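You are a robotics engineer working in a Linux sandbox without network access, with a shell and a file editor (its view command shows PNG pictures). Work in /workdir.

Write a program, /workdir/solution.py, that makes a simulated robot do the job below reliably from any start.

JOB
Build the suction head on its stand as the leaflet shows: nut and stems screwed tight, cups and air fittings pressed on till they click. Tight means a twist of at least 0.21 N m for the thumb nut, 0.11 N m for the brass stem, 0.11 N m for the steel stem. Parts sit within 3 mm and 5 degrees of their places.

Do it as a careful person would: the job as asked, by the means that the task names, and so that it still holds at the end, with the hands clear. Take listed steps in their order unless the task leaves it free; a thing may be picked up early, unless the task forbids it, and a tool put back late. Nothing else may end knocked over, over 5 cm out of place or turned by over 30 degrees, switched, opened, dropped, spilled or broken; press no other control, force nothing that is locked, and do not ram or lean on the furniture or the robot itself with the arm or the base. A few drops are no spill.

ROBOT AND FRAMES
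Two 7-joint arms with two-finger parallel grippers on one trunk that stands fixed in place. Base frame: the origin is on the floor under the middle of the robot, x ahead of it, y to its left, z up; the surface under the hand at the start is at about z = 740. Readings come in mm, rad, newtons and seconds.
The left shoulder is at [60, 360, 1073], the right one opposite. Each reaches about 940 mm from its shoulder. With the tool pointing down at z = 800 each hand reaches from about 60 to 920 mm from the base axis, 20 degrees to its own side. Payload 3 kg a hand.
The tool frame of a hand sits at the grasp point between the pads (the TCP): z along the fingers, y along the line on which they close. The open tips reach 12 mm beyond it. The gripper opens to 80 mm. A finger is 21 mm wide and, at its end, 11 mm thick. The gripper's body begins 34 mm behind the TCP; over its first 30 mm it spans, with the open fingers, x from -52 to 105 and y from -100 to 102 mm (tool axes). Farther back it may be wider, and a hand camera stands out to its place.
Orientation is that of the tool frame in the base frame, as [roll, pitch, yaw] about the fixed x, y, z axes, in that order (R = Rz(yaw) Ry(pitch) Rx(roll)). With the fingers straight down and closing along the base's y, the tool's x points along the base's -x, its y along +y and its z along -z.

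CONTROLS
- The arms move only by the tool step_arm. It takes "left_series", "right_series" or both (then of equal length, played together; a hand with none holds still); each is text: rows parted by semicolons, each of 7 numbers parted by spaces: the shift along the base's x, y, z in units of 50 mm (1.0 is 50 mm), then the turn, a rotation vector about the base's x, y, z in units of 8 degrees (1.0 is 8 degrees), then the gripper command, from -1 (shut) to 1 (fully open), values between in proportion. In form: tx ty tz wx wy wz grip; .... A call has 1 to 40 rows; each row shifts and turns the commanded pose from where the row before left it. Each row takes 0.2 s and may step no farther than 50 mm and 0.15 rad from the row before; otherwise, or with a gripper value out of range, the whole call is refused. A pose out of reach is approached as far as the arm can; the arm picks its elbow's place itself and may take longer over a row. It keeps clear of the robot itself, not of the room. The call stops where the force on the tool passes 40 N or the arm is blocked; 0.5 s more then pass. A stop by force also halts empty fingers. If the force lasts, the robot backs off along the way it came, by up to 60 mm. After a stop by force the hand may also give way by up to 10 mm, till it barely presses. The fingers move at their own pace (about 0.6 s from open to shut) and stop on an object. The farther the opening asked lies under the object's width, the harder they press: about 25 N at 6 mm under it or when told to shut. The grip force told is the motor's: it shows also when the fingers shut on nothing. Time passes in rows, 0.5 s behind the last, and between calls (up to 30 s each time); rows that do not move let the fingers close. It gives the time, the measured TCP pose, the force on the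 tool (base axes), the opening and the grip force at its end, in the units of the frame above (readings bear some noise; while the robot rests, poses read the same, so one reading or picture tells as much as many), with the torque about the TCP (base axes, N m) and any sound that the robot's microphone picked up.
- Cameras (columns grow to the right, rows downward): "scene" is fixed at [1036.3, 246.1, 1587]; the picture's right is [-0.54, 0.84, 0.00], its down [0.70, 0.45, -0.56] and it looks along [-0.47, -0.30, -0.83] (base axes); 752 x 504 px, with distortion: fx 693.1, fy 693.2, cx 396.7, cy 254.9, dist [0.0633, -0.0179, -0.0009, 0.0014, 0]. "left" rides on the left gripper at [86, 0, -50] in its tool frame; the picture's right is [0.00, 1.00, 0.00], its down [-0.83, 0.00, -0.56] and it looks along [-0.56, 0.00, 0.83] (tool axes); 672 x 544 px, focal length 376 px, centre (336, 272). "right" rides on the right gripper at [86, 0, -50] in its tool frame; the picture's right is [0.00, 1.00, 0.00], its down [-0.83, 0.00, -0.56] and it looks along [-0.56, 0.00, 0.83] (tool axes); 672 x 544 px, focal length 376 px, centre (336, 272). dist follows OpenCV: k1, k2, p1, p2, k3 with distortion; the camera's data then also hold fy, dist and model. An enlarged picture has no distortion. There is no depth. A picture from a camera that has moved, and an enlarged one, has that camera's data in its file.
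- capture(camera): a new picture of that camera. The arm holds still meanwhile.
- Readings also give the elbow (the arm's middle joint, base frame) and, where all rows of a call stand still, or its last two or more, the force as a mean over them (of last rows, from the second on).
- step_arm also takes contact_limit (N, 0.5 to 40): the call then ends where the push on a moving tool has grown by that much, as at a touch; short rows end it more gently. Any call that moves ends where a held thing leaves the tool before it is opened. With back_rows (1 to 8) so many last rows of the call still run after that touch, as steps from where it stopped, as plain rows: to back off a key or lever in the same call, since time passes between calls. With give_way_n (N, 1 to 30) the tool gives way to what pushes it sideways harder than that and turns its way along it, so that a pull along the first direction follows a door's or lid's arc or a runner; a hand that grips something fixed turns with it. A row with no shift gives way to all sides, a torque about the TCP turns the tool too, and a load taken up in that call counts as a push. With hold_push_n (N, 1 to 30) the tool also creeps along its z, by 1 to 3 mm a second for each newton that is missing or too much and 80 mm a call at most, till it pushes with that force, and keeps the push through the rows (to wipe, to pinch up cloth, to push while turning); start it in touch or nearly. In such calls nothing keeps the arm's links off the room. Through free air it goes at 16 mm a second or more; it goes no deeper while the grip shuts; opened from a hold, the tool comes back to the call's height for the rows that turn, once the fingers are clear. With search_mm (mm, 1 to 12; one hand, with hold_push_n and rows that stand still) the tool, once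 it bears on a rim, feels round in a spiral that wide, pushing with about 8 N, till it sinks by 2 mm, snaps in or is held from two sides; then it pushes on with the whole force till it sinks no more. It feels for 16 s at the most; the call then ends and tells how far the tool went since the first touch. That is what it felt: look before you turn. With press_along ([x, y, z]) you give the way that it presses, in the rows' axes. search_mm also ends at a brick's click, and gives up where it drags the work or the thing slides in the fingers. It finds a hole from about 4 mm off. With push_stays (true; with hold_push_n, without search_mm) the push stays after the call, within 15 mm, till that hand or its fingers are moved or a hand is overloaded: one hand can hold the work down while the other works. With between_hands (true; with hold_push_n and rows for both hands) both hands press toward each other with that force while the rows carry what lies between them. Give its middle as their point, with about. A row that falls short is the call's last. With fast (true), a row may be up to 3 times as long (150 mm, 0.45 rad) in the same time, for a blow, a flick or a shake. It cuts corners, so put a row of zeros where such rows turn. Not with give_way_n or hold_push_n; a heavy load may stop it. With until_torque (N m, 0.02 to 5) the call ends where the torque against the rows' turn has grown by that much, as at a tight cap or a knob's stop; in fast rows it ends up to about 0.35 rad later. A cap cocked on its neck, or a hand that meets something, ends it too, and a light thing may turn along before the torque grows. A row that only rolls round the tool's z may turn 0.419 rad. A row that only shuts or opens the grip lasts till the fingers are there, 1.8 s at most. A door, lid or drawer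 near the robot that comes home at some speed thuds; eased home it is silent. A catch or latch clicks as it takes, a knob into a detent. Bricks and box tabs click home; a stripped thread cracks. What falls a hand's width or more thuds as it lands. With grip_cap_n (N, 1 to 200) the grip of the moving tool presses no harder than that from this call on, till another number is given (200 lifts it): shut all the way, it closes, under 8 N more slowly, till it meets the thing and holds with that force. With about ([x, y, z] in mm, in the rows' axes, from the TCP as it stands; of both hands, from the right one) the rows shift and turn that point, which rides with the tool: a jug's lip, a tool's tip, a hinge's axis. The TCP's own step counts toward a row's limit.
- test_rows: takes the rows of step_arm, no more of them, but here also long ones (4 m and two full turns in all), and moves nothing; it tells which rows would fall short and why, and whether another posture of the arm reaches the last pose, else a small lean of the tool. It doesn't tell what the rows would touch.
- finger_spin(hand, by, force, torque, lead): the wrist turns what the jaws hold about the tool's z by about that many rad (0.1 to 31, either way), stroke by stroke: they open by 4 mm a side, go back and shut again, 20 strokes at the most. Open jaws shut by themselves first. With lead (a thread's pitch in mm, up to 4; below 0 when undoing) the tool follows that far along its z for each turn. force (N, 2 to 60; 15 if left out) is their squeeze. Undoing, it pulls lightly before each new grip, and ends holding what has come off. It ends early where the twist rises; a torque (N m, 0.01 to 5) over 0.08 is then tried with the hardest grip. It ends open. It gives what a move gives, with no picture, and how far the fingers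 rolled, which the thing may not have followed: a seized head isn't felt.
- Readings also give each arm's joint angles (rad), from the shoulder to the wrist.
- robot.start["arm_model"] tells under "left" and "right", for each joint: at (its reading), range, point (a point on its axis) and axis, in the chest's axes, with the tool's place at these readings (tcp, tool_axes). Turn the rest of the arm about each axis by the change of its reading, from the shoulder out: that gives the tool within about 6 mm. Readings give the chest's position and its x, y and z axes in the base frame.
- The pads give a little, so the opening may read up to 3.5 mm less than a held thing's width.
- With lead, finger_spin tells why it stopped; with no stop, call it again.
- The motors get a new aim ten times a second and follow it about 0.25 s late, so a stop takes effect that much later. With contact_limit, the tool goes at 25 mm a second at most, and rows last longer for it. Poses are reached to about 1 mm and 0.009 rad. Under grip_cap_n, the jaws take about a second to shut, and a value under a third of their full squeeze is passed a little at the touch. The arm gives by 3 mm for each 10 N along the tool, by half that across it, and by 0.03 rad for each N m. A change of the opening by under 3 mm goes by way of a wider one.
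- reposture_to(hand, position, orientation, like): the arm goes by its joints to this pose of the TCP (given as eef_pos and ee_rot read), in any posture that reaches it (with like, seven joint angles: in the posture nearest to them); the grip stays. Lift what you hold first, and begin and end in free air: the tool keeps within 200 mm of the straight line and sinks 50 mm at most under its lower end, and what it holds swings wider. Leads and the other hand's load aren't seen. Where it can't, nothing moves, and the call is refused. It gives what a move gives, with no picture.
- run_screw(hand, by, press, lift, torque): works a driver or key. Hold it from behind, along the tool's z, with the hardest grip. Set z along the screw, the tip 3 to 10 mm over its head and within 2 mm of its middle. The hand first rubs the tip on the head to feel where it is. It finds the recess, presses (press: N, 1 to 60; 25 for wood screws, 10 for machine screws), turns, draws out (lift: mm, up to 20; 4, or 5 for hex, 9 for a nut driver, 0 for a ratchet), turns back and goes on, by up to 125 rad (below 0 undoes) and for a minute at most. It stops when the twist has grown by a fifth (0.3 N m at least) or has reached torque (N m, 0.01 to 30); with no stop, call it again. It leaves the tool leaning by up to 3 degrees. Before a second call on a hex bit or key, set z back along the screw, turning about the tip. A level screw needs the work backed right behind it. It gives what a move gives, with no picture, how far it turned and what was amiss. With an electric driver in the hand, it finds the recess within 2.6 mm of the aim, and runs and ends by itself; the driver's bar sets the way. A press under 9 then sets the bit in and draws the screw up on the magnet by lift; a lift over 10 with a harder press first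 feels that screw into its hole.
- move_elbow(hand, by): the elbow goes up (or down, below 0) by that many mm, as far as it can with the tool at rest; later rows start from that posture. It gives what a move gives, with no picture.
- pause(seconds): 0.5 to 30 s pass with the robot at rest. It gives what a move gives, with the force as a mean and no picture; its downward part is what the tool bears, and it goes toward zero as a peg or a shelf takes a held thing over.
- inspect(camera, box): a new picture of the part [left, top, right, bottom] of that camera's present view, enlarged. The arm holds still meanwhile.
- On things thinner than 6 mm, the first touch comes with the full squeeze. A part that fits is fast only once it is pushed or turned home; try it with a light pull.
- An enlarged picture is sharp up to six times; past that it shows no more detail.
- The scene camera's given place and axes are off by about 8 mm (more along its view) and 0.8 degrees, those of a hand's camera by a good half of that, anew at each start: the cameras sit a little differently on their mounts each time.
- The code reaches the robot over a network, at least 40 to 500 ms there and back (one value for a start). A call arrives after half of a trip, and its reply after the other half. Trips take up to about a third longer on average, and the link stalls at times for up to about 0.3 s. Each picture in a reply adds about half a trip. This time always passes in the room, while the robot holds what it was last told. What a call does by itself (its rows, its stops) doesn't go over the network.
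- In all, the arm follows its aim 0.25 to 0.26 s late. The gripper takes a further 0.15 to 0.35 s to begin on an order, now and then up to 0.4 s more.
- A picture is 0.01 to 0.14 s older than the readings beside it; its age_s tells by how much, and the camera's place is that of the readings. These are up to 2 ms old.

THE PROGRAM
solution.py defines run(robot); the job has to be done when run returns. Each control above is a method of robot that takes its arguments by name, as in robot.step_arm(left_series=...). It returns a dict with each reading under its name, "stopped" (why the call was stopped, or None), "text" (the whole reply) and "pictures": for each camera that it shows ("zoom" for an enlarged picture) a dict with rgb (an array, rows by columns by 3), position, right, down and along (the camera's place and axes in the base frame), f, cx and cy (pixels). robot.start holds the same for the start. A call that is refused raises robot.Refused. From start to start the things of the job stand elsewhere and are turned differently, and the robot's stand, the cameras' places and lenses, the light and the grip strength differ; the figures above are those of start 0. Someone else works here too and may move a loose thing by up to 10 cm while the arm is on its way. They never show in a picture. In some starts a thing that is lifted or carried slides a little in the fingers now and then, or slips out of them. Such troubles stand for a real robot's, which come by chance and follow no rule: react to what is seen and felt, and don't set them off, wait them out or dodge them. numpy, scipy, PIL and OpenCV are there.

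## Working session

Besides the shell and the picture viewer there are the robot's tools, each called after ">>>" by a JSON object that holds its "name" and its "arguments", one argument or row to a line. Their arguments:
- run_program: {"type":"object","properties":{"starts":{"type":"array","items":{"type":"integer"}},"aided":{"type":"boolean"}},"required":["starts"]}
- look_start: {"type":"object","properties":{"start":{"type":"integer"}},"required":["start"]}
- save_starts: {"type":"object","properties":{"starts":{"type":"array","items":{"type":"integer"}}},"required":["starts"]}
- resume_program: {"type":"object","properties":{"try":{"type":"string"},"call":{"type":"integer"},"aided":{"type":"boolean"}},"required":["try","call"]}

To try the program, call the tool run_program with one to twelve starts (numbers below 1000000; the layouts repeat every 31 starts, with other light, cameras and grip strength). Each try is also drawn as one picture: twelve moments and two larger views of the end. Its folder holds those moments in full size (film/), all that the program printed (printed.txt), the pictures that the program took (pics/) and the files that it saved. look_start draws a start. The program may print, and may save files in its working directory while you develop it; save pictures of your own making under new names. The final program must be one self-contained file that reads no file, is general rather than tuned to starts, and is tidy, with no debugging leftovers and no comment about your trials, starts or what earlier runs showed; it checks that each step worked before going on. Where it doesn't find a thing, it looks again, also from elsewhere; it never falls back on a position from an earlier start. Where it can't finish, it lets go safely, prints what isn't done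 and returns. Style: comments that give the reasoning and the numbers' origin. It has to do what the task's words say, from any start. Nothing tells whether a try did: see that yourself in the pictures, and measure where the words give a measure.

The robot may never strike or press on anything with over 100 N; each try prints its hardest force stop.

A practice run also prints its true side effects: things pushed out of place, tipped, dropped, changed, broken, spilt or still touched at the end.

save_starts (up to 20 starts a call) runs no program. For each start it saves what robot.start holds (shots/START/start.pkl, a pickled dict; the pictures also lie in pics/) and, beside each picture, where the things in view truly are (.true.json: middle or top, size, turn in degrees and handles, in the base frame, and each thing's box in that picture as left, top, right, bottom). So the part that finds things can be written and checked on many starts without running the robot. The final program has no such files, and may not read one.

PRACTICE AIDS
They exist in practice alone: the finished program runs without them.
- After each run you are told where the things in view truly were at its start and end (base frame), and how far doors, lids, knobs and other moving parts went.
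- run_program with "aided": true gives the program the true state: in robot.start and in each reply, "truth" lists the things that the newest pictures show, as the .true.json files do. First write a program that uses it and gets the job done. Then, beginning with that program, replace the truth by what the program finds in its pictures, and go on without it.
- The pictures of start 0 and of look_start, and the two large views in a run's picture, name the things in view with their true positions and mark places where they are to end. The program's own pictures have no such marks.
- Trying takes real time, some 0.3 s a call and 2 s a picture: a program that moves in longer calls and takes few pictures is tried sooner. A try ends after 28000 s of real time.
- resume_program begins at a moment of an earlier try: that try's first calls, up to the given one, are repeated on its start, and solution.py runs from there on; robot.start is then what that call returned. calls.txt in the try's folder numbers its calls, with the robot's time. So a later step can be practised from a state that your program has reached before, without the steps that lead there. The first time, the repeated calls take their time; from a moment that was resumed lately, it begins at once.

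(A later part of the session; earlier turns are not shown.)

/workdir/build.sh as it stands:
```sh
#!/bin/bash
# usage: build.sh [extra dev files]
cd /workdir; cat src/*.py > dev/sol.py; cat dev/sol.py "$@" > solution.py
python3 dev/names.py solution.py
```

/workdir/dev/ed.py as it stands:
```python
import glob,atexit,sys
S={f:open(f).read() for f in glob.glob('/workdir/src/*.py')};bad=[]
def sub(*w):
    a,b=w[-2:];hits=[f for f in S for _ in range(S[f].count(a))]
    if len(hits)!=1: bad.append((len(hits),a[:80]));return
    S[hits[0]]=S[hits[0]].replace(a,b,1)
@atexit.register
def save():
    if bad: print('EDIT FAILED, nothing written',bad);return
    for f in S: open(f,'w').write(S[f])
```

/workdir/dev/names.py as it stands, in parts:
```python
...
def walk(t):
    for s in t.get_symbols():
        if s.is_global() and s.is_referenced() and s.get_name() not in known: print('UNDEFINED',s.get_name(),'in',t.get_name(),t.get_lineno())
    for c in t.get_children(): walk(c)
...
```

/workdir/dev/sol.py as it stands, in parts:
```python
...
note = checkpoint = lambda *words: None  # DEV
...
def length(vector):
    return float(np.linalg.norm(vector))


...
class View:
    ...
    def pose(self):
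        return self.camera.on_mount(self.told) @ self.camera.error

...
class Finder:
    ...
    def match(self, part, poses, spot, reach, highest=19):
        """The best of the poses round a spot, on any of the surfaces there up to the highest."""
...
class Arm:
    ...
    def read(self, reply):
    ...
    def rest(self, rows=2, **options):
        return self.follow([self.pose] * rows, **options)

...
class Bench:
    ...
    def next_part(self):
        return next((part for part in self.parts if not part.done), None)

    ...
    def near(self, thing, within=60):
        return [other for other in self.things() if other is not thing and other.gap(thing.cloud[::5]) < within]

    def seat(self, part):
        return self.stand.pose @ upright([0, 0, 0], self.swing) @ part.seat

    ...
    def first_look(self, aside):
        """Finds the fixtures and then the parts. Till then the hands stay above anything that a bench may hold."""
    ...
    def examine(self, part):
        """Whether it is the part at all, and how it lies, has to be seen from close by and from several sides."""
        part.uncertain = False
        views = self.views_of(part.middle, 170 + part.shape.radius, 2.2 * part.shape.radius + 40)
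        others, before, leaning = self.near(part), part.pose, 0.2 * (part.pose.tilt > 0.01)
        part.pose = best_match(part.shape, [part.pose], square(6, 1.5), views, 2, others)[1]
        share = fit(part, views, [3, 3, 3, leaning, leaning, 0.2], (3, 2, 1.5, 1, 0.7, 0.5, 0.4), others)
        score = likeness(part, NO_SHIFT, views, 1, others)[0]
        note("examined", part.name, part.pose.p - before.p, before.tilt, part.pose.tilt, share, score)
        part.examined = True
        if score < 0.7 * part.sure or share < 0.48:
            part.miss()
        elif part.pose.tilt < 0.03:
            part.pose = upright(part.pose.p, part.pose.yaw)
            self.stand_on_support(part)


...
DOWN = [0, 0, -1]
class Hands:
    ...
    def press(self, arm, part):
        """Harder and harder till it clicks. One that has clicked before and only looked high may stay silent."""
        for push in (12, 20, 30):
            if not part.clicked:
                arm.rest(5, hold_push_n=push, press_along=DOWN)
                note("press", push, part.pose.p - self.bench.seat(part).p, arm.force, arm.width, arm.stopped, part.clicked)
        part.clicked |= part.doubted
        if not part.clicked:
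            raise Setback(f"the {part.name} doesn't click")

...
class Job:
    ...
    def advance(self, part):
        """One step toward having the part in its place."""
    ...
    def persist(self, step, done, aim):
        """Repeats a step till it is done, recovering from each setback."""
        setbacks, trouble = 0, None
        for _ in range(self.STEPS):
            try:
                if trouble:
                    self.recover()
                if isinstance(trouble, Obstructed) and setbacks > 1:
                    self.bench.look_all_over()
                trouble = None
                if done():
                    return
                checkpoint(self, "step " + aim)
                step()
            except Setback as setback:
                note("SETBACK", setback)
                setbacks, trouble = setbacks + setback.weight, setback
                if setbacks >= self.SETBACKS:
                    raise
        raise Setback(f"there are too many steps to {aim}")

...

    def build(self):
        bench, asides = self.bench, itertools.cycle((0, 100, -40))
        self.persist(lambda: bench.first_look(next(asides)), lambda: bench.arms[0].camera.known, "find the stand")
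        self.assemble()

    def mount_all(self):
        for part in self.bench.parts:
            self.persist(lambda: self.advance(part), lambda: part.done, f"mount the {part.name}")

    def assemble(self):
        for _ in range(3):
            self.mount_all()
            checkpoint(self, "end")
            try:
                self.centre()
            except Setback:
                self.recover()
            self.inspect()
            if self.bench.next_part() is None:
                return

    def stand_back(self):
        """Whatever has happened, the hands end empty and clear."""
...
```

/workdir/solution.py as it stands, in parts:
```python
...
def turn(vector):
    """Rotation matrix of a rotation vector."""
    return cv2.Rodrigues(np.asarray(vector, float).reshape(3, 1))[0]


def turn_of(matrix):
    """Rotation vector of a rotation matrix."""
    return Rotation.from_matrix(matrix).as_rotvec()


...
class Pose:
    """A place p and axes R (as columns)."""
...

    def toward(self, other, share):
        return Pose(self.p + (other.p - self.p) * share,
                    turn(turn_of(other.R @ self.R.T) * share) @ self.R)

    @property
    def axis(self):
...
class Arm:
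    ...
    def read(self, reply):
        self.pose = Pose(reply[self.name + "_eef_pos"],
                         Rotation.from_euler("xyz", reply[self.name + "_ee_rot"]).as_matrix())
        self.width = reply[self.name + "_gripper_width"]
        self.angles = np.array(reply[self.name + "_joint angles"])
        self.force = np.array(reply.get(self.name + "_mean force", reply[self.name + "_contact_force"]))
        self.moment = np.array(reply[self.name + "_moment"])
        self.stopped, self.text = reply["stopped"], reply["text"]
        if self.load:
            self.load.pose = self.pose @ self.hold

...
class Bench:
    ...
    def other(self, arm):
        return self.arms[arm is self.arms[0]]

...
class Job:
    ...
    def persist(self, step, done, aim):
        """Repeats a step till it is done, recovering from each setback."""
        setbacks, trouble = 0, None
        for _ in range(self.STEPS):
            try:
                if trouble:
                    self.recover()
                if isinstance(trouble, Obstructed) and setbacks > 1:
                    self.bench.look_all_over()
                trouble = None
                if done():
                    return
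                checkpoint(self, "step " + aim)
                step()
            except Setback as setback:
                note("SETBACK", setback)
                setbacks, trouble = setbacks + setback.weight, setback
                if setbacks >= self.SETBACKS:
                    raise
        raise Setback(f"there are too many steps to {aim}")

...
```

```bash
cd /workdir && cat src/35_search.py src/36_fixtures.py src/37_finder.py
```

```text
def fit_with_camera(thing, views, freedom, camera, others=()):
    """A camera may be off by more than the thing's edges lie apart, so the fit is begun from several sides."""
    first, best = thing.pose, (0.0, thing.pose, Pose())
    for shift in ((0, 0, 0), (7, 0, 0), (-7, 0, 0), (0, 7, 0), (0, -7, 0), (0, 0, 7), (0, 0, -7)):
        thing.pose, camera.error = first, Pose(shift)
        share = fit(thing, views, freedom, (10, 7, 5, 3, 2, 1.5, 1), others, [camera])
        best = max(best, (share, thing.pose, camera.error), key=lambda match: match[0])
        if share > 0.8:
            break
    share, thing.pose, camera.error = best
    return share


def ramp(value, zero, one):
    return np.clip((value - zero) / (one - zero), 0, 1)


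def mat_colour(rgb):
    """The mat's colour in a picture, or None if little of it shows. It is the one large green area."""
    a, b = np.log((rgb[..., 0] + 4) / (rgb[..., 1] + 4)), np.log((rgb[..., 2] + 4) / (rgb[..., 1] + 4))
    green = (a + b < -0.27) & (a < -0.05) & (b < 0.08) & (a > -0.55) & (rgb[..., 1] > 40)
    return np.median(rgb[green], axis=0) if green.mean() > 0.05 else None


class Sketch:
    """A picture made smaller and turned into evidence, from 0 to 1, for edges and for colours."""

    WAYS = 8

    def __init__(self, view, shrink):
        self.shrink = shrink
        rgb = cv2.resize(view.rgb, None, fx=1 / shrink, fy=1 / shrink, interpolation=cv2.INTER_AREA)
        self.size = np.array(rgb.shape[1::-1])
        light = cv2.blur(rgb.mean(2), (3, 3))[..., None] + 30
        dx, dy = (cv2.Sobel(rgb, cv2.CV_32F, *order) / (4 * light) for order in ((1, 0), (0, 1)))
        slopes = np.array([np.linalg.norm(dx * np.cos(a) + dy * np.sin(a), axis=2)
                           for a in np.arange(self.WAYS) * np.pi / self.WAYS], np.float32)
        slopes /= slopes + 0.12
        # An edge that crosses the model's edge speaks against it.
        self.edges = (slopes - 0.6 * np.roll(slopes, self.WAYS // 2, 0)).astype(np.float16)
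        self.busy = slopes.max(0)
        # Beside white, the mat has 0.78 of the red and 0.915 of the blue: that undoes the colour cast.
        plain = (rgb / view.camera.cast * [0.78, 1, 0.915] + 0.05).astype(np.float32)
        a, b = np.log(plain[..., 0] / plain[..., 1]), np.log(plain[..., 2] / plain[..., 1])
        light, yellowness = plain.mean(2), -b / np.maximum(a, 0.05)
        neutral = ramp(a, -0.19, -0.1) * ramp(a, 0.3, 0.18) * ramp(np.abs(b), 0.35, 0.22)
        self.colours = {
            "mat": ramp(a, -0.1, -0.17) * ramp(b, 0.1, 0.02) * ramp(b, -0.35, -0.25),
            "blue": ramp(b - a, 0.4, 0.65) * ramp(b, 0.05, 0.2),
            "red": ramp(a, 0.2, 0.45) * ramp(yellowness, 0.4, 0.2),
            "orange": ramp(a, 0.15, 0.3) * ramp(yellowness, 0.12, 0.3) * ramp(yellowness, 2.2, 1.5),
            "brass": ramp(b, -0.25, -0.45) * ramp(yellowness, 1.4, 2.2),
            "black": np.maximum(neutral * ramp(light, 0.85, 0.5), ramp(light, 0.36, 0.24) * ramp(a, 0.4, 0.2)),
            "slate": neutral * ramp(light, 1.3, 1.0) * ramp(light, 0.25, 0.4),
            "steel": neutral * ramp(light, 0.1, 0.3),
            "grey": neutral * ramp(light, 0.65, 0.9),
            "pale": neutral * ramp(light, 0.8, 1.1)}
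        self.colours = {name: (255 * evidence).astype(np.uint8) for name, evidence in self.colours.items()}
        self.open = np.ones(rgb.shape[:2], np.uint8)
        for screen in view.screens:
            hull = cv2.convexHull((view.pixels(screen.cloud) / shrink).astype(np.int32))
            cv2.fillConvexPoly(self.open, hull, 0)

    def colour(self, name):
        return self.colours[name] / np.float32(255)

    def cells(self, pixels, moves=0):
        """Row and column of full-size pixels."""
        cells = ((pixels.astype(np.float32) + 0.5 + moves) / self.shrink).astype(np.int32)
        return np.clip(cells[..., 1], 0, self.size[1] - 1), np.clip(cells[..., 0], 0, self.size[0] - 1)


def sketch(view, point, step):
    """The view's sketch in which a pixel is about two thirds of a search step (mm) at the point."""
    grade = max(0, round(2 * np.log2(view.scale(point) * step / 1.5)))
    if grade not in view.sketches:
        view.sketches[grade] = Sketch(view, 2 ** (grade / 2))
    return view.sketches[grade]


NO_SHIFT = np.zeros((1, 3))


def likeness(thing, shifts, views, step, others=(), past_fingers=False):
    """How much the views look like the thing, shifted by each of the shifts: 0 to about 0.8.
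    Views in which a finger covers the place are left out, unless it is looked for between the fingers."""
    total, count = np.zeros(len(shifts)), np.zeros(len(shifts))
    for view in views:
        spots, eye = view.pixels(thing.middle + shifts), view.pose.p
        seen = view.holds(spots, min(8, thing.shape.radius) * view.scale(thing.middle))
        drawn = sketch(view, thing.middle, step)
        if not past_fingers:
            seen &= drawn.open[drawn.cells(spots)] > 0
        if not seen.any():
            continue
        moves = (spots[seen] - view.pixels(thing.middle))[:, None].astype(np.float32)
        points, tangents, faces, colours = thing.shape.look(thing.pose.into(eye))
        points, tangents, faces = thing.pose.out(points), tangents @ thing.pose.R.T, thing.pose.out(faces)
        covers = [*others, *view.screens * past_fingers]
        edge, face = (in_sight(some, eye, covers) & view.holds(view.pixels(some)) for some in (points, faces))
        face &= colours != "any"
        if edge.sum() < 10:
            continue
        normals = view.normals(points[edge], tangents[edge])
        ways = np.round(np.arctan2(normals[:, 1], normals[:, 0]) * Sketch.WAYS / np.pi).astype(int) % Sketch.WAYS
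        edges = drawn.edges[(ways, *drawn.cells(view.pixels(points[edge]), moves))].mean(1, dtype=np.float32)
        paint = sum(drawn.colours[colour][drawn.cells(view.pixels(faces[face & (colours == colour)]), moves)].sum(1)
                    for colour in set(colours[face])) / max(255 * face.sum(), 1)
        # Edges alone are everywhere, so they count in full only where the colour is right too.
        weight = min(1, 0.1 + 1.5 * edge.mean())
        total[seen] += weight * (np.maximum(edges, 0) * (0.3 + 0.7 * paint) + 0.2 * paint)
        count[seen] += weight
    return total / (count + 0.2)


def square(reach, step):
    """Level shifts on a grid."""
    line = np.arange(-round(reach / step), round(reach / step) + 1) * step
    return np.array([(x, y, 0.0) for x in line for y in line])


def best_match(shape, poses, shifts, views, step, others=(), past_fingers=False):
    """The best of all poses with all shifts, as (likeness, pose)."""
    best = (-1.0, None)
    for pose in poses:
        scores = likeness(Thing(shape, pose), shifts, views, step, others, past_fingers)
        if scores.max() > best[0]:
            best = (float(scores.max()), pose.shifted(shifts[scores.argmax()]))
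    return best


class Chart:
    """The bench from above, on a grid that covers all that the hands can reach."""

    CELL = 2.0
    X, Y = np.arange(200, 1060, CELL), np.arange(-620, 620, CELL)
    GRID = np.stack(np.meshgrid(X, Y, [0.0], indexing="ij"), -1)[:, :, 0]

    @classmethod
    def layers(cls, views, colour, height):
        """For each view, the evidence for a colour at that height; masked where the view doesn't show the place."""
        layers = []
        for view in views:
            drawn = sketch(view, view.pose.out([0, 0, view.pose.p[2] - height]), 2.5)
            lens = np.array([[view.f, 0, view.centre[0]], [0, view.f, view.centre[1]], [0, 0, drawn.shrink]])
            corner = view.pose.into([cls.X[0], cls.Y[0], height])
            mapping = lens @ np.column_stack([view.pose.R[1] * cls.CELL, view.pose.R[0] * cls.CELL, corner])
            shown, evidence = (cv2.warpPerspective(image, mapping, (len(cls.Y), len(cls.X)),
                                                   flags=cv2.INTER_LINEAR | cv2.WARP_INVERSE_MAP)
                               for image in (drawn.open, drawn.colour(colour)))
            layers.append(np.ma.masked_array(evidence, shown == 0))
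        return np.ma.array(layers)

    @classmethod
    def colour(cls, views, colour, height):
        """What lies at that height shows in every view; a thing at another height in some only."""
        layers = cls.layers(views, colour, height)
        return (layers.mean(0) + layers.min(0)).filled(0) / 2

    @classmethod
    def peaks(cls, chart, size, least, most):
        """The middles of patches of about that size that stand out from their surroundings, best first."""
        smooth = np.subtract(*(share * cv2.GaussianBlur(chart.astype(np.float32), (0, 0), spread * size / cls.CELL)
                               for share, spread in ((1, 0.3), (0.7, 0.8))))
        tops = np.argwhere((smooth >= ndimage.maximum_filter(smooth, max(3, round(size / cls.CELL)))) & (smooth > least))
        tops = tops[np.argsort(-smooth[tuple(tops.T)])]
        spots = []
        for top in tops:
            if len(spots) < most and all(length(cls.GRID[tuple(top)] - spot) > size / 2 for spot in spots):
                spots.append(cls.GRID[tuple(top)])
        return spots

    @classmethod
    def cells(cls, points):
        cells = np.round((points[..., :2] - [cls.X[0], cls.Y[0]]) / cls.CELL).astype(int)
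        return np.clip(cells[..., 0], 0, len(cls.X) - 1), np.clip(cells[..., 1], 0, len(cls.Y) - 1)


def mat_outline(views, table):
    """Chart of the distance (mm) inside the mat's edge; below 0 outside it. The mat is convex."""
    mat = ndimage.binary_opening(Chart.layers(views, "mat", table).max(0).filled(0) > 0.6, iterations=3)
    labels, _ = ndimage.label(mat)
    cells = np.argwhere(np.bincount(labels[mat]).argmax() == labels)
    inside = cv2.fillConvexPoly(np.zeros(mat.shape, np.uint8), cv2.convexHull(cells[:, ::-1].astype(np.int32)), 1)
    return (ndimage.distance_transform_edt(inside) - ndimage.distance_transform_edt(1 - inside)) * Chart.CELL


def best_yaw(chart, spot, points, yaws):
    """The yaw at which a shape's points, set at the spot, cover most of what the chart shows."""
    return max(yaws, key=lambda yaw: chart[Chart.cells(upright(spot, yaw).out(points))].mean())


def find_stand(views, table):
    """The stand is known by its orange seat, 64 mm across; the dark plate gives its yaw."""
    plate, best = Chart.colour(views, "slate", table + 10), (0.15, None)
    for spot in Chart.peaks(Chart.colour(views, "orange", table + SEAT_TOP), 60, 0.1, 3):
        yaw = best_yaw(plate, spot, STAND.points[STAND.colours == "slate"], np.radians(np.arange(0, 360, 3)))
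        poses = [upright(spot + UP * table, yaw + more) for more in np.radians([-4, 0, 4])]
        best = max(best, best_match(STAND, poses, square(20, 4), views, 5), key=lambda match: match[0])
    return Thing(STAND, best[1]) if best[1] else None


def find_leaflet(views, stand):
    """The pose, facing the stand, at which the board is pale just inside its edge and not just outside."""
    def frame(border):
        corners = [(-210 - border, -border, 0), (210 + border, -border, 0),
                   (210 + border, 297 + border, 0), (-210 - border, 297 + border, 0)]
        points = np.concatenate([segment(a, b, 36)[0] for a, b in zip(corners, corners[1:] + corners[:1])])
        return LEAFLET.solids[0].pose.out(points)

    points = np.concatenate([frame(-14), frame(-70), frame(14)])
    signs = np.r_[np.ones(len(points) - len(frame(14))), -np.ones(len(frame(14)))]
    spots = Chart.GRID[::10, ::10].reshape(-1, 3) + UP * stand.pose.p[2]
    papers = []
    for view in views:
        drawn = sketch(view, stand.middle, 8)
        paper = cv2.blur(drawn.colour("pale"), (3, 3)) * (0.4 + 2 * cv2.blur(drawn.busy, (15, 15)))
        papers.append((view, drawn, (paper - 0.4 * drawn.colour("mat") - 0.3) * drawn.open))
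    best = (0.0, None)
    for yaw in np.radians(np.arange(0, 360, 6)):
        facing = spots[unit(stand.middle - spots) @ level(yaw - np.pi / 2) > 0.6]
        scores = np.zeros(len(facing))
        for view, drawn, paper in papers:
            pixels = view.pixels(facing[:, None] + upright([0, 0, 0], yaw).out(points))
            scores += (paper[drawn.cells(pixels)] * view.holds(pixels)) @ signs
        if len(scores) and scores.max() > best[0]:
            best = (scores.max(), upright(facing[scores.argmax()], yaw))
    return Thing(LEAFLET, best[1]) if best[1] else None


def heights_of(things, table):
    """Chart of the height above the table of what a part could lie on; pins and the like are left out."""
    chart = np.zeros(Chart.GRID.shape[:2], np.float32)
    for thing in things:
        cloud, cells = thing.cloud, Chart.cells(thing.cloud)
        np.maximum.at(chart, cells, cloud[:, 2] - table)
    return ndimage.grey_opening(ndimage.grey_closing(chart, 5), 5)


def footprint(things, margin=0):
    """Chart of what the things cover, seen from above, with a margin round them."""
    chart = np.zeros(Chart.GRID.shape[:2], np.uint8)
    for thing in things:
        hull = cv2.convexHull(np.column_stack(Chart.cells(thing.cloud)[::-1]).astype(np.int32))
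        cv2.fillConvexPoly(chart, hull, 1)
        cv2.polylines(chart, [hull], True, 1, 1 + round(2 * margin / Chart.CELL))
    return chart > 0


class Finder:
    """Looks for parts in a set of views, within a region of the chart, among the things known already."""

    def __init__(self, views, known, table, region):
        self.views, self.table = views, table
        self.known = [thing for thing in known if thing.shape is not LEAFLET]
        self.floor = heights_of(self.known, table)
        self.bare = ndimage.maximum_filter(self.floor, 3) < 2
        # Nothing reaches down into the stand's plate or the tray.
        self.ground = ndimage.minimum_filter(heights_of([thing for thing in known if thing.shape in (STAND, TRAY)], table), 5)
        self.ground = self.ground.clip(0, 9.6)
        self.region = region
        self.clear = ndimage.binary_erosion(region, iterations=8) & (ndimage.maximum_filter(self.floor, 7) < 2)

    def chart(self, colour, height):
        """A colour's evidence at a height above the mat, or above the plate, arm or tray (10 to 16 mm up)."""
        low, high = (Chart.colour(self.views, colour, self.table + height + more) for more in (0, 12))
        return np.where(self.floor < 5, low, high) * self.region * (self.floor < 19)

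    def spots(self, part, lying):
        """Likely places: patches of its colour on the bare mat and on the fixtures, and whatever isn't mat."""
        colour, height, size = part.cue
        patch = self.chart(colour, 8 if lying else height)
        # Other things on the bench have such colours too, but mostly in larger patches.
        patch -= 0.7 * ndimage.grey_opening(patch, round(1.8 * size / Chart.CELL))
        odd = 1 - Chart.layers(self.views, "mat", self.table + 8).max(0).filled(1)
        spots = []
        for chart, most in ((patch * self.bare, 6), (odd * self.clear, 4), (patch * ~self.bare, 4)):
            spots += [spot for spot in Chart.peaks(chart, size, 0.03, most) if all(length(spot - s) > 8 for s in spots)]
        return [spot + UP * self.table for spot in spots]

    def fixtures(self, height=2):
        """Spots all over what stands so high or higher, where a part may not stand out by its colour."""
        near = (ndimage.maximum_filter(self.floor, 9) > height) & self.region
        return Chart.GRID[::12, ::12][near[::12, ::12]] + UP * self.table

    def arm_poses(self, spot):
        """The tool arm is long: first its pale patch is matched on the chart."""
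        chart = self.chart("pale", 10) * self.bare
        outline = ARM.solids[0].lines[0][::4] - ARM.middle
        points = np.concatenate([outline * [0.95, 0.75, 0], outline * [1.06, 1.35, 0]])
        signs, middles, best = np.repeat([1, -0.7], len(outline)), spot + square(80, 5), (-np.inf, None)
        for yaw in np.radians(np.arange(0, 360, 5)):
            near = middles[np.abs((middles - spot) @ level(yaw + np.pi / 2)) < 12]
            scores = chart[Chart.cells(near[:, None] + points @ turn(UP * yaw).T)] @ signs
            if scores.max() > best[0]:
                best = (scores.max(), upright(near[scores.argmax()], yaw))
        return [best[1] @ upright([0, 0, 0], more) @ Pose(-ARM.middle * [1, 1, 0]) for more in (-0.04, 0, 0.04)]

    def match(self, part, poses, spot, reach, highest=19):
        """The best of the poses round a spot, on any of the surfaces there up to the highest."""
        under = np.unique(np.round(self.floor[Chart.cells(spot + square(reach, 6))] / 8) * 8)
        shifts = np.concatenate([square(reach, 3) + UP * z for z in {0, 8 * (highest > 19), *under[under < highest]}])
        score, pose = best_match(part.shape, poses, shifts, self.views, 3.5)
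        if score < 0.2:
            return 0.0, None
        cloud = pose.out(part.shape.cloud)
        near = [other for other in self.known if other.gap(cloud) < 25]
        best = self.refined(part, pose, 0.15 * (pose.tilt > 0.1), near)
        if pose.tilt < 0.1 and part.last_place is not None and any(other.gap(cloud) < 6 for other in near):
            # One that fell may have come to rest with its rim on an edge. That has to fit clearly better.
            score, leaning = self.refined(part, pose, 0.2, near, (6, 4, 3, 2, 1.2, 0.8))
            if score > 1.1 * best[0] and leaning.tilt > 0.04:
                return score, leaning
        return best

    def refined(self, part, pose, leaning, near, reaches=(3, 2, 1.2)):
        thing = Thing(part.shape, pose)
        fit(thing, self.views, [3, 3, 2 + 10 * leaning, leaning, leaning, 0.2], reaches, near)
        if not self.possible(thing, near):
            return 0.0, None
        # What looked like the part there before and then wasn't has to look more like it each time.
        doubt = 0.8 ** sum(length(place - thing.middle) < 12 and abs(tilt - thing.pose.tilt) < 0.1 for place, tilt in part.misses)
        if part.shape in (WASHER, SPACER) and thing.pose.lying:
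            doubt *= 0.8  # a disc seldom stays on its rim, while many a grey edge looks like one that does
        return doubt * float(likeness(thing, NO_SHIFT, self.views, 2, near)[0]), thing.pose

    def possible(self, thing, near):
        """It neither floats (a washer's height is allowed for, as that may be unseen yet) nor is sunk in anything."""
        cloud = thing.cloud
        heights = cloud[:, 2] - self.table - self.ground[Chart.cells(cloud)]
        gaps = np.min([heights] + [other.distance(cloud) for other in near], axis=0)
        twin = any(isinstance(other, Part) and length(other.middle - thing.middle) < 9 for other in near)
        return -4.2 < gaps.min() < 10 and np.mean(gaps < -3) < 0.05 and not twin and self.region[Chart.cells(thing.middle)]

    def trials(self, part):
        """From the usual to the rare: the likeness that makes a trial needless, poses, a spot and how far round it."""
        for spot in self.spots(part, False):
            yield part.sure, self.arm_poses(spot) if part.shape is ARM else part.poses(spot, [0]), spot, 12
        lying = self.spots(part, True) if len(part.topples) else []
        for spot in lying:
            yield part.sure, part.poses(spot, part.topples), spot, 18
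        for spot in self.fixtures() if part.shape is not ARM else []:
            yield part.sure, part.poses(spot, [0]), spot, 12
        # Propped on an edge, a part may have any tilt.
        for spot in lying:
            yield 0.85 * part.sure, part.poses(spot, np.radians([35, 110, 145])), spot, 12
        # One that fell may also lie on top of the head, or beneath its arm.
        for spot in self.fixtures(19) if part.last_place is not None and part.shape is not ARM else []:
            yield 0.85 * part.sure, part.poses(spot, [0, *part.topples]), spot, 12, 85

    def search(self, part):
        """The likeliest pose, as (likeness, pose)."""
        best = (0.0, None)
        for enough, *trial in self.trials(part):
            if best[0] > enough:
                break
            best = max(best, self.match(part, *trial), key=lambda match: match[0])
        return best
```

```bash
cd /workdir && cp -r src dev/src_b044 && cat > dev/e.py <<'E'
from ed import *
sub('''        """Harder and harder till it clicks. One that has clicked before and only looked high may stay silent."""
        for push in (12, 20, 30):
            if not part.clicked:
                arm.rest(5, hold_push_n=push, press_along=DOWN)
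                note("press", push, part.pose.p - self.bench.seat(part).p, arm.force, arm.width, arm.stopped, part.clicked)
        part.clicked |= part.doubted
''','''        """Harder and harder till it clicks, unless it strays from its seat.
        One that has clicked before and only looked high may stay silent."""
        for push in (12, 20) if part.doubted else (12, 20, 30):
            if not part.clicked and (push == 12 or length((part.pose.p - self.bench.seat(part).p)[:2]) < 3):
                arm.rest(5, hold_push_n=push, press_along=DOWN)
                note("press", push, part.pose.p - self.bench.seat(part).p, arm.force, arm.width, arm.stopped, part.clicked)
        if length(arm.force) > 4:
            # Under load, the hand would spring aside as it opens, and might knock the part loose again.
            arm.rest(4, hold_push_n=1, press_along=DOWN, give_way_n=2)
            note("eased", part.pose.p - self.bench.seat(part).p, arm.force, arm.stopped, part.clicked)
        part.clicked |= part.doubted
''')
sub('''                note("SETBACK", setback)
''','''                note("SETBACK", setback)
                print(f"Setback: {setback}.")
''')
sub('''        for part in self.bench.parts:
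            self.persist(lambda: self.advance(part), lambda: part.done, f"mount the {part.name}")
''','''        for part in self.bench.parts:
            if not part.done:
                self.persist(lambda: self.advance(part), lambda: part.done, f"mount the {part.name}")
                print(f"The {part.name} " + ("is tight." if part.twist else "has clicked." if part.clicks else "is in place."))
''')
sub('''    def build(self):
        bench, asides = self.bench, itertools.cycle((0, 100, -40))
        self.persist(lambda: bench.first_look(next(asides)), lambda: bench.arms[0].camera.known, "find the stand")
        self.assemble()

''','')
sub('''    def assemble(self):
        for _ in range(3):
''','''    def build(self):
        """The last look may undo some parts, so there is more than one round."""
        bench, asides = self.bench, itertools.cycle((0, 100, -40))
        self.persist(lambda: bench.first_look(next(asides)), lambda: bench.arms[0].camera.known, "find the stand")
        for _ in range(3):
''')
sub('''            if self.bench.next_part() is None:
                return

    def stand_back''','''            if bench.next_part() is None:
                return

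    def stand_back''')
sub('''        others, before, leaning = self.near(part), part.pose, 0.2 * (part.pose.tilt > 0.01)
''','''        others, leaning = self.near(part), 0.2 * (part.pose.tilt > 0.01)
        before = part.pose  # DEV
''')
sub('''        return best


    # Where no grip''','''        return best

    # Where no grip''')
E
cd dev && python3 e.py; cd ..; ./build.sh; python3 - <<'E'
import re,ast,collections
s=open('/workdir/dev/sol.py').read()
s2='\n'.join(l for l in s.split('\n') if not re.match(r'\s*(note|checkpoint)\(',l) and '# DEV' not in l)
t=ast.parse(s2)
defs=[n.name for n in ast.walk(t) if isinstance(n,(ast.FunctionDef,ast.ClassDef))]
loads=collections.Counter([n.id for n in ast.walk(t) if isinstance(n,ast.Name) and isinstance(n.ctx,ast.Load)]+[n.attr for n in ast.walk(t) if isinstance(n,ast.Attribute) and isinstance(n.ctx,ast.Load)])
print('unused defs',[d for d in defs if not loads[d] and not d.startswith('__')])
print('unused attrs',sorted({n.attr for n in ast.walk(t) if isinstance(n,ast.Attribute) and isinstance(n.ctx,ast.Store) and not loads[n.attr]}))
print('unused globals',[x.id for n in t.body if isinstance(n,ast.Assign) for x in ast.walk(n) if isinstance(x,ast.Name) and isinstance(x.ctx,ast.Store) and not loads[x.id]])
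for f in ast.walk(t):
    if isinstance(f,ast.FunctionDef):
        st={n.id for n in ast.walk(f) if isinstance(n,ast.Name) and isinstance(n.ctx,ast.Store)}|{a.arg for a in f.args.args}
        ld={n.id for n in ast.walk(f) if isinstance(n,ast.Name) and isinstance(n.ctx,ast.Load)}
        u=st-ld-{'_','self','cls'}
        if u: print(f.name,u)
print(max(map(len,s2.split('\n'))),sum(len(l)>125 for l in s2.split('\n')),len(s2.split('\n')))
E
```

```text
unused defs ['run']
unused attrs ['moment', 'text']
unused globals []
edges {'eye'}
143 21 2610
```

```bash
cd /workdir && grep -n "\.toward(" src/*.py; cat > dev/e.py <<'E'
from ed import *
sub('''    def toward(self, other, share):
        return Pose(self.p + (other.p - self.p) * share,
                    turn(turn_of(other.R @ self.R.T) * share) @ self.R)

''','')
sub('''        self.moment = np.array(reply[self.name + "_moment"])
        self.stopped, self.text = reply["stopped"], reply["text"]
''','''        self.stopped = reply["stopped"]
        self.text = reply["text"]  # DEV
''')
sub('''            except Setback as setback:
                print(f"While standing back: {setback}.")
''','''            except Exception as trouble:
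                print(f"While standing back: {trouble}.")
''')
sub('''    except Setback as setback:
        print(f"Giving up: {setback}.")
''','''    except Exception as trouble:  # also what wasn't foreseen must not leave a hand among the things
        note("CRASH", __import__("traceback").format_exc()) if not isinstance(trouble, Setback) else None
        print(f"Giving up: {trouble}.")
''')
E
cd dev && python3 e.py; cd ..; cat > final.sh <<'E'
#!/bin/bash
cd /workdir; cat src/*.py | grep -vE '^\s*(note|checkpoint)\(|# DEV' > solution.py
python3 dev/names.py solution.py
E
chmod +x final.sh; ./build.sh dev/harness.py; python3 -c "import solution"
```

```text
(no output)
```

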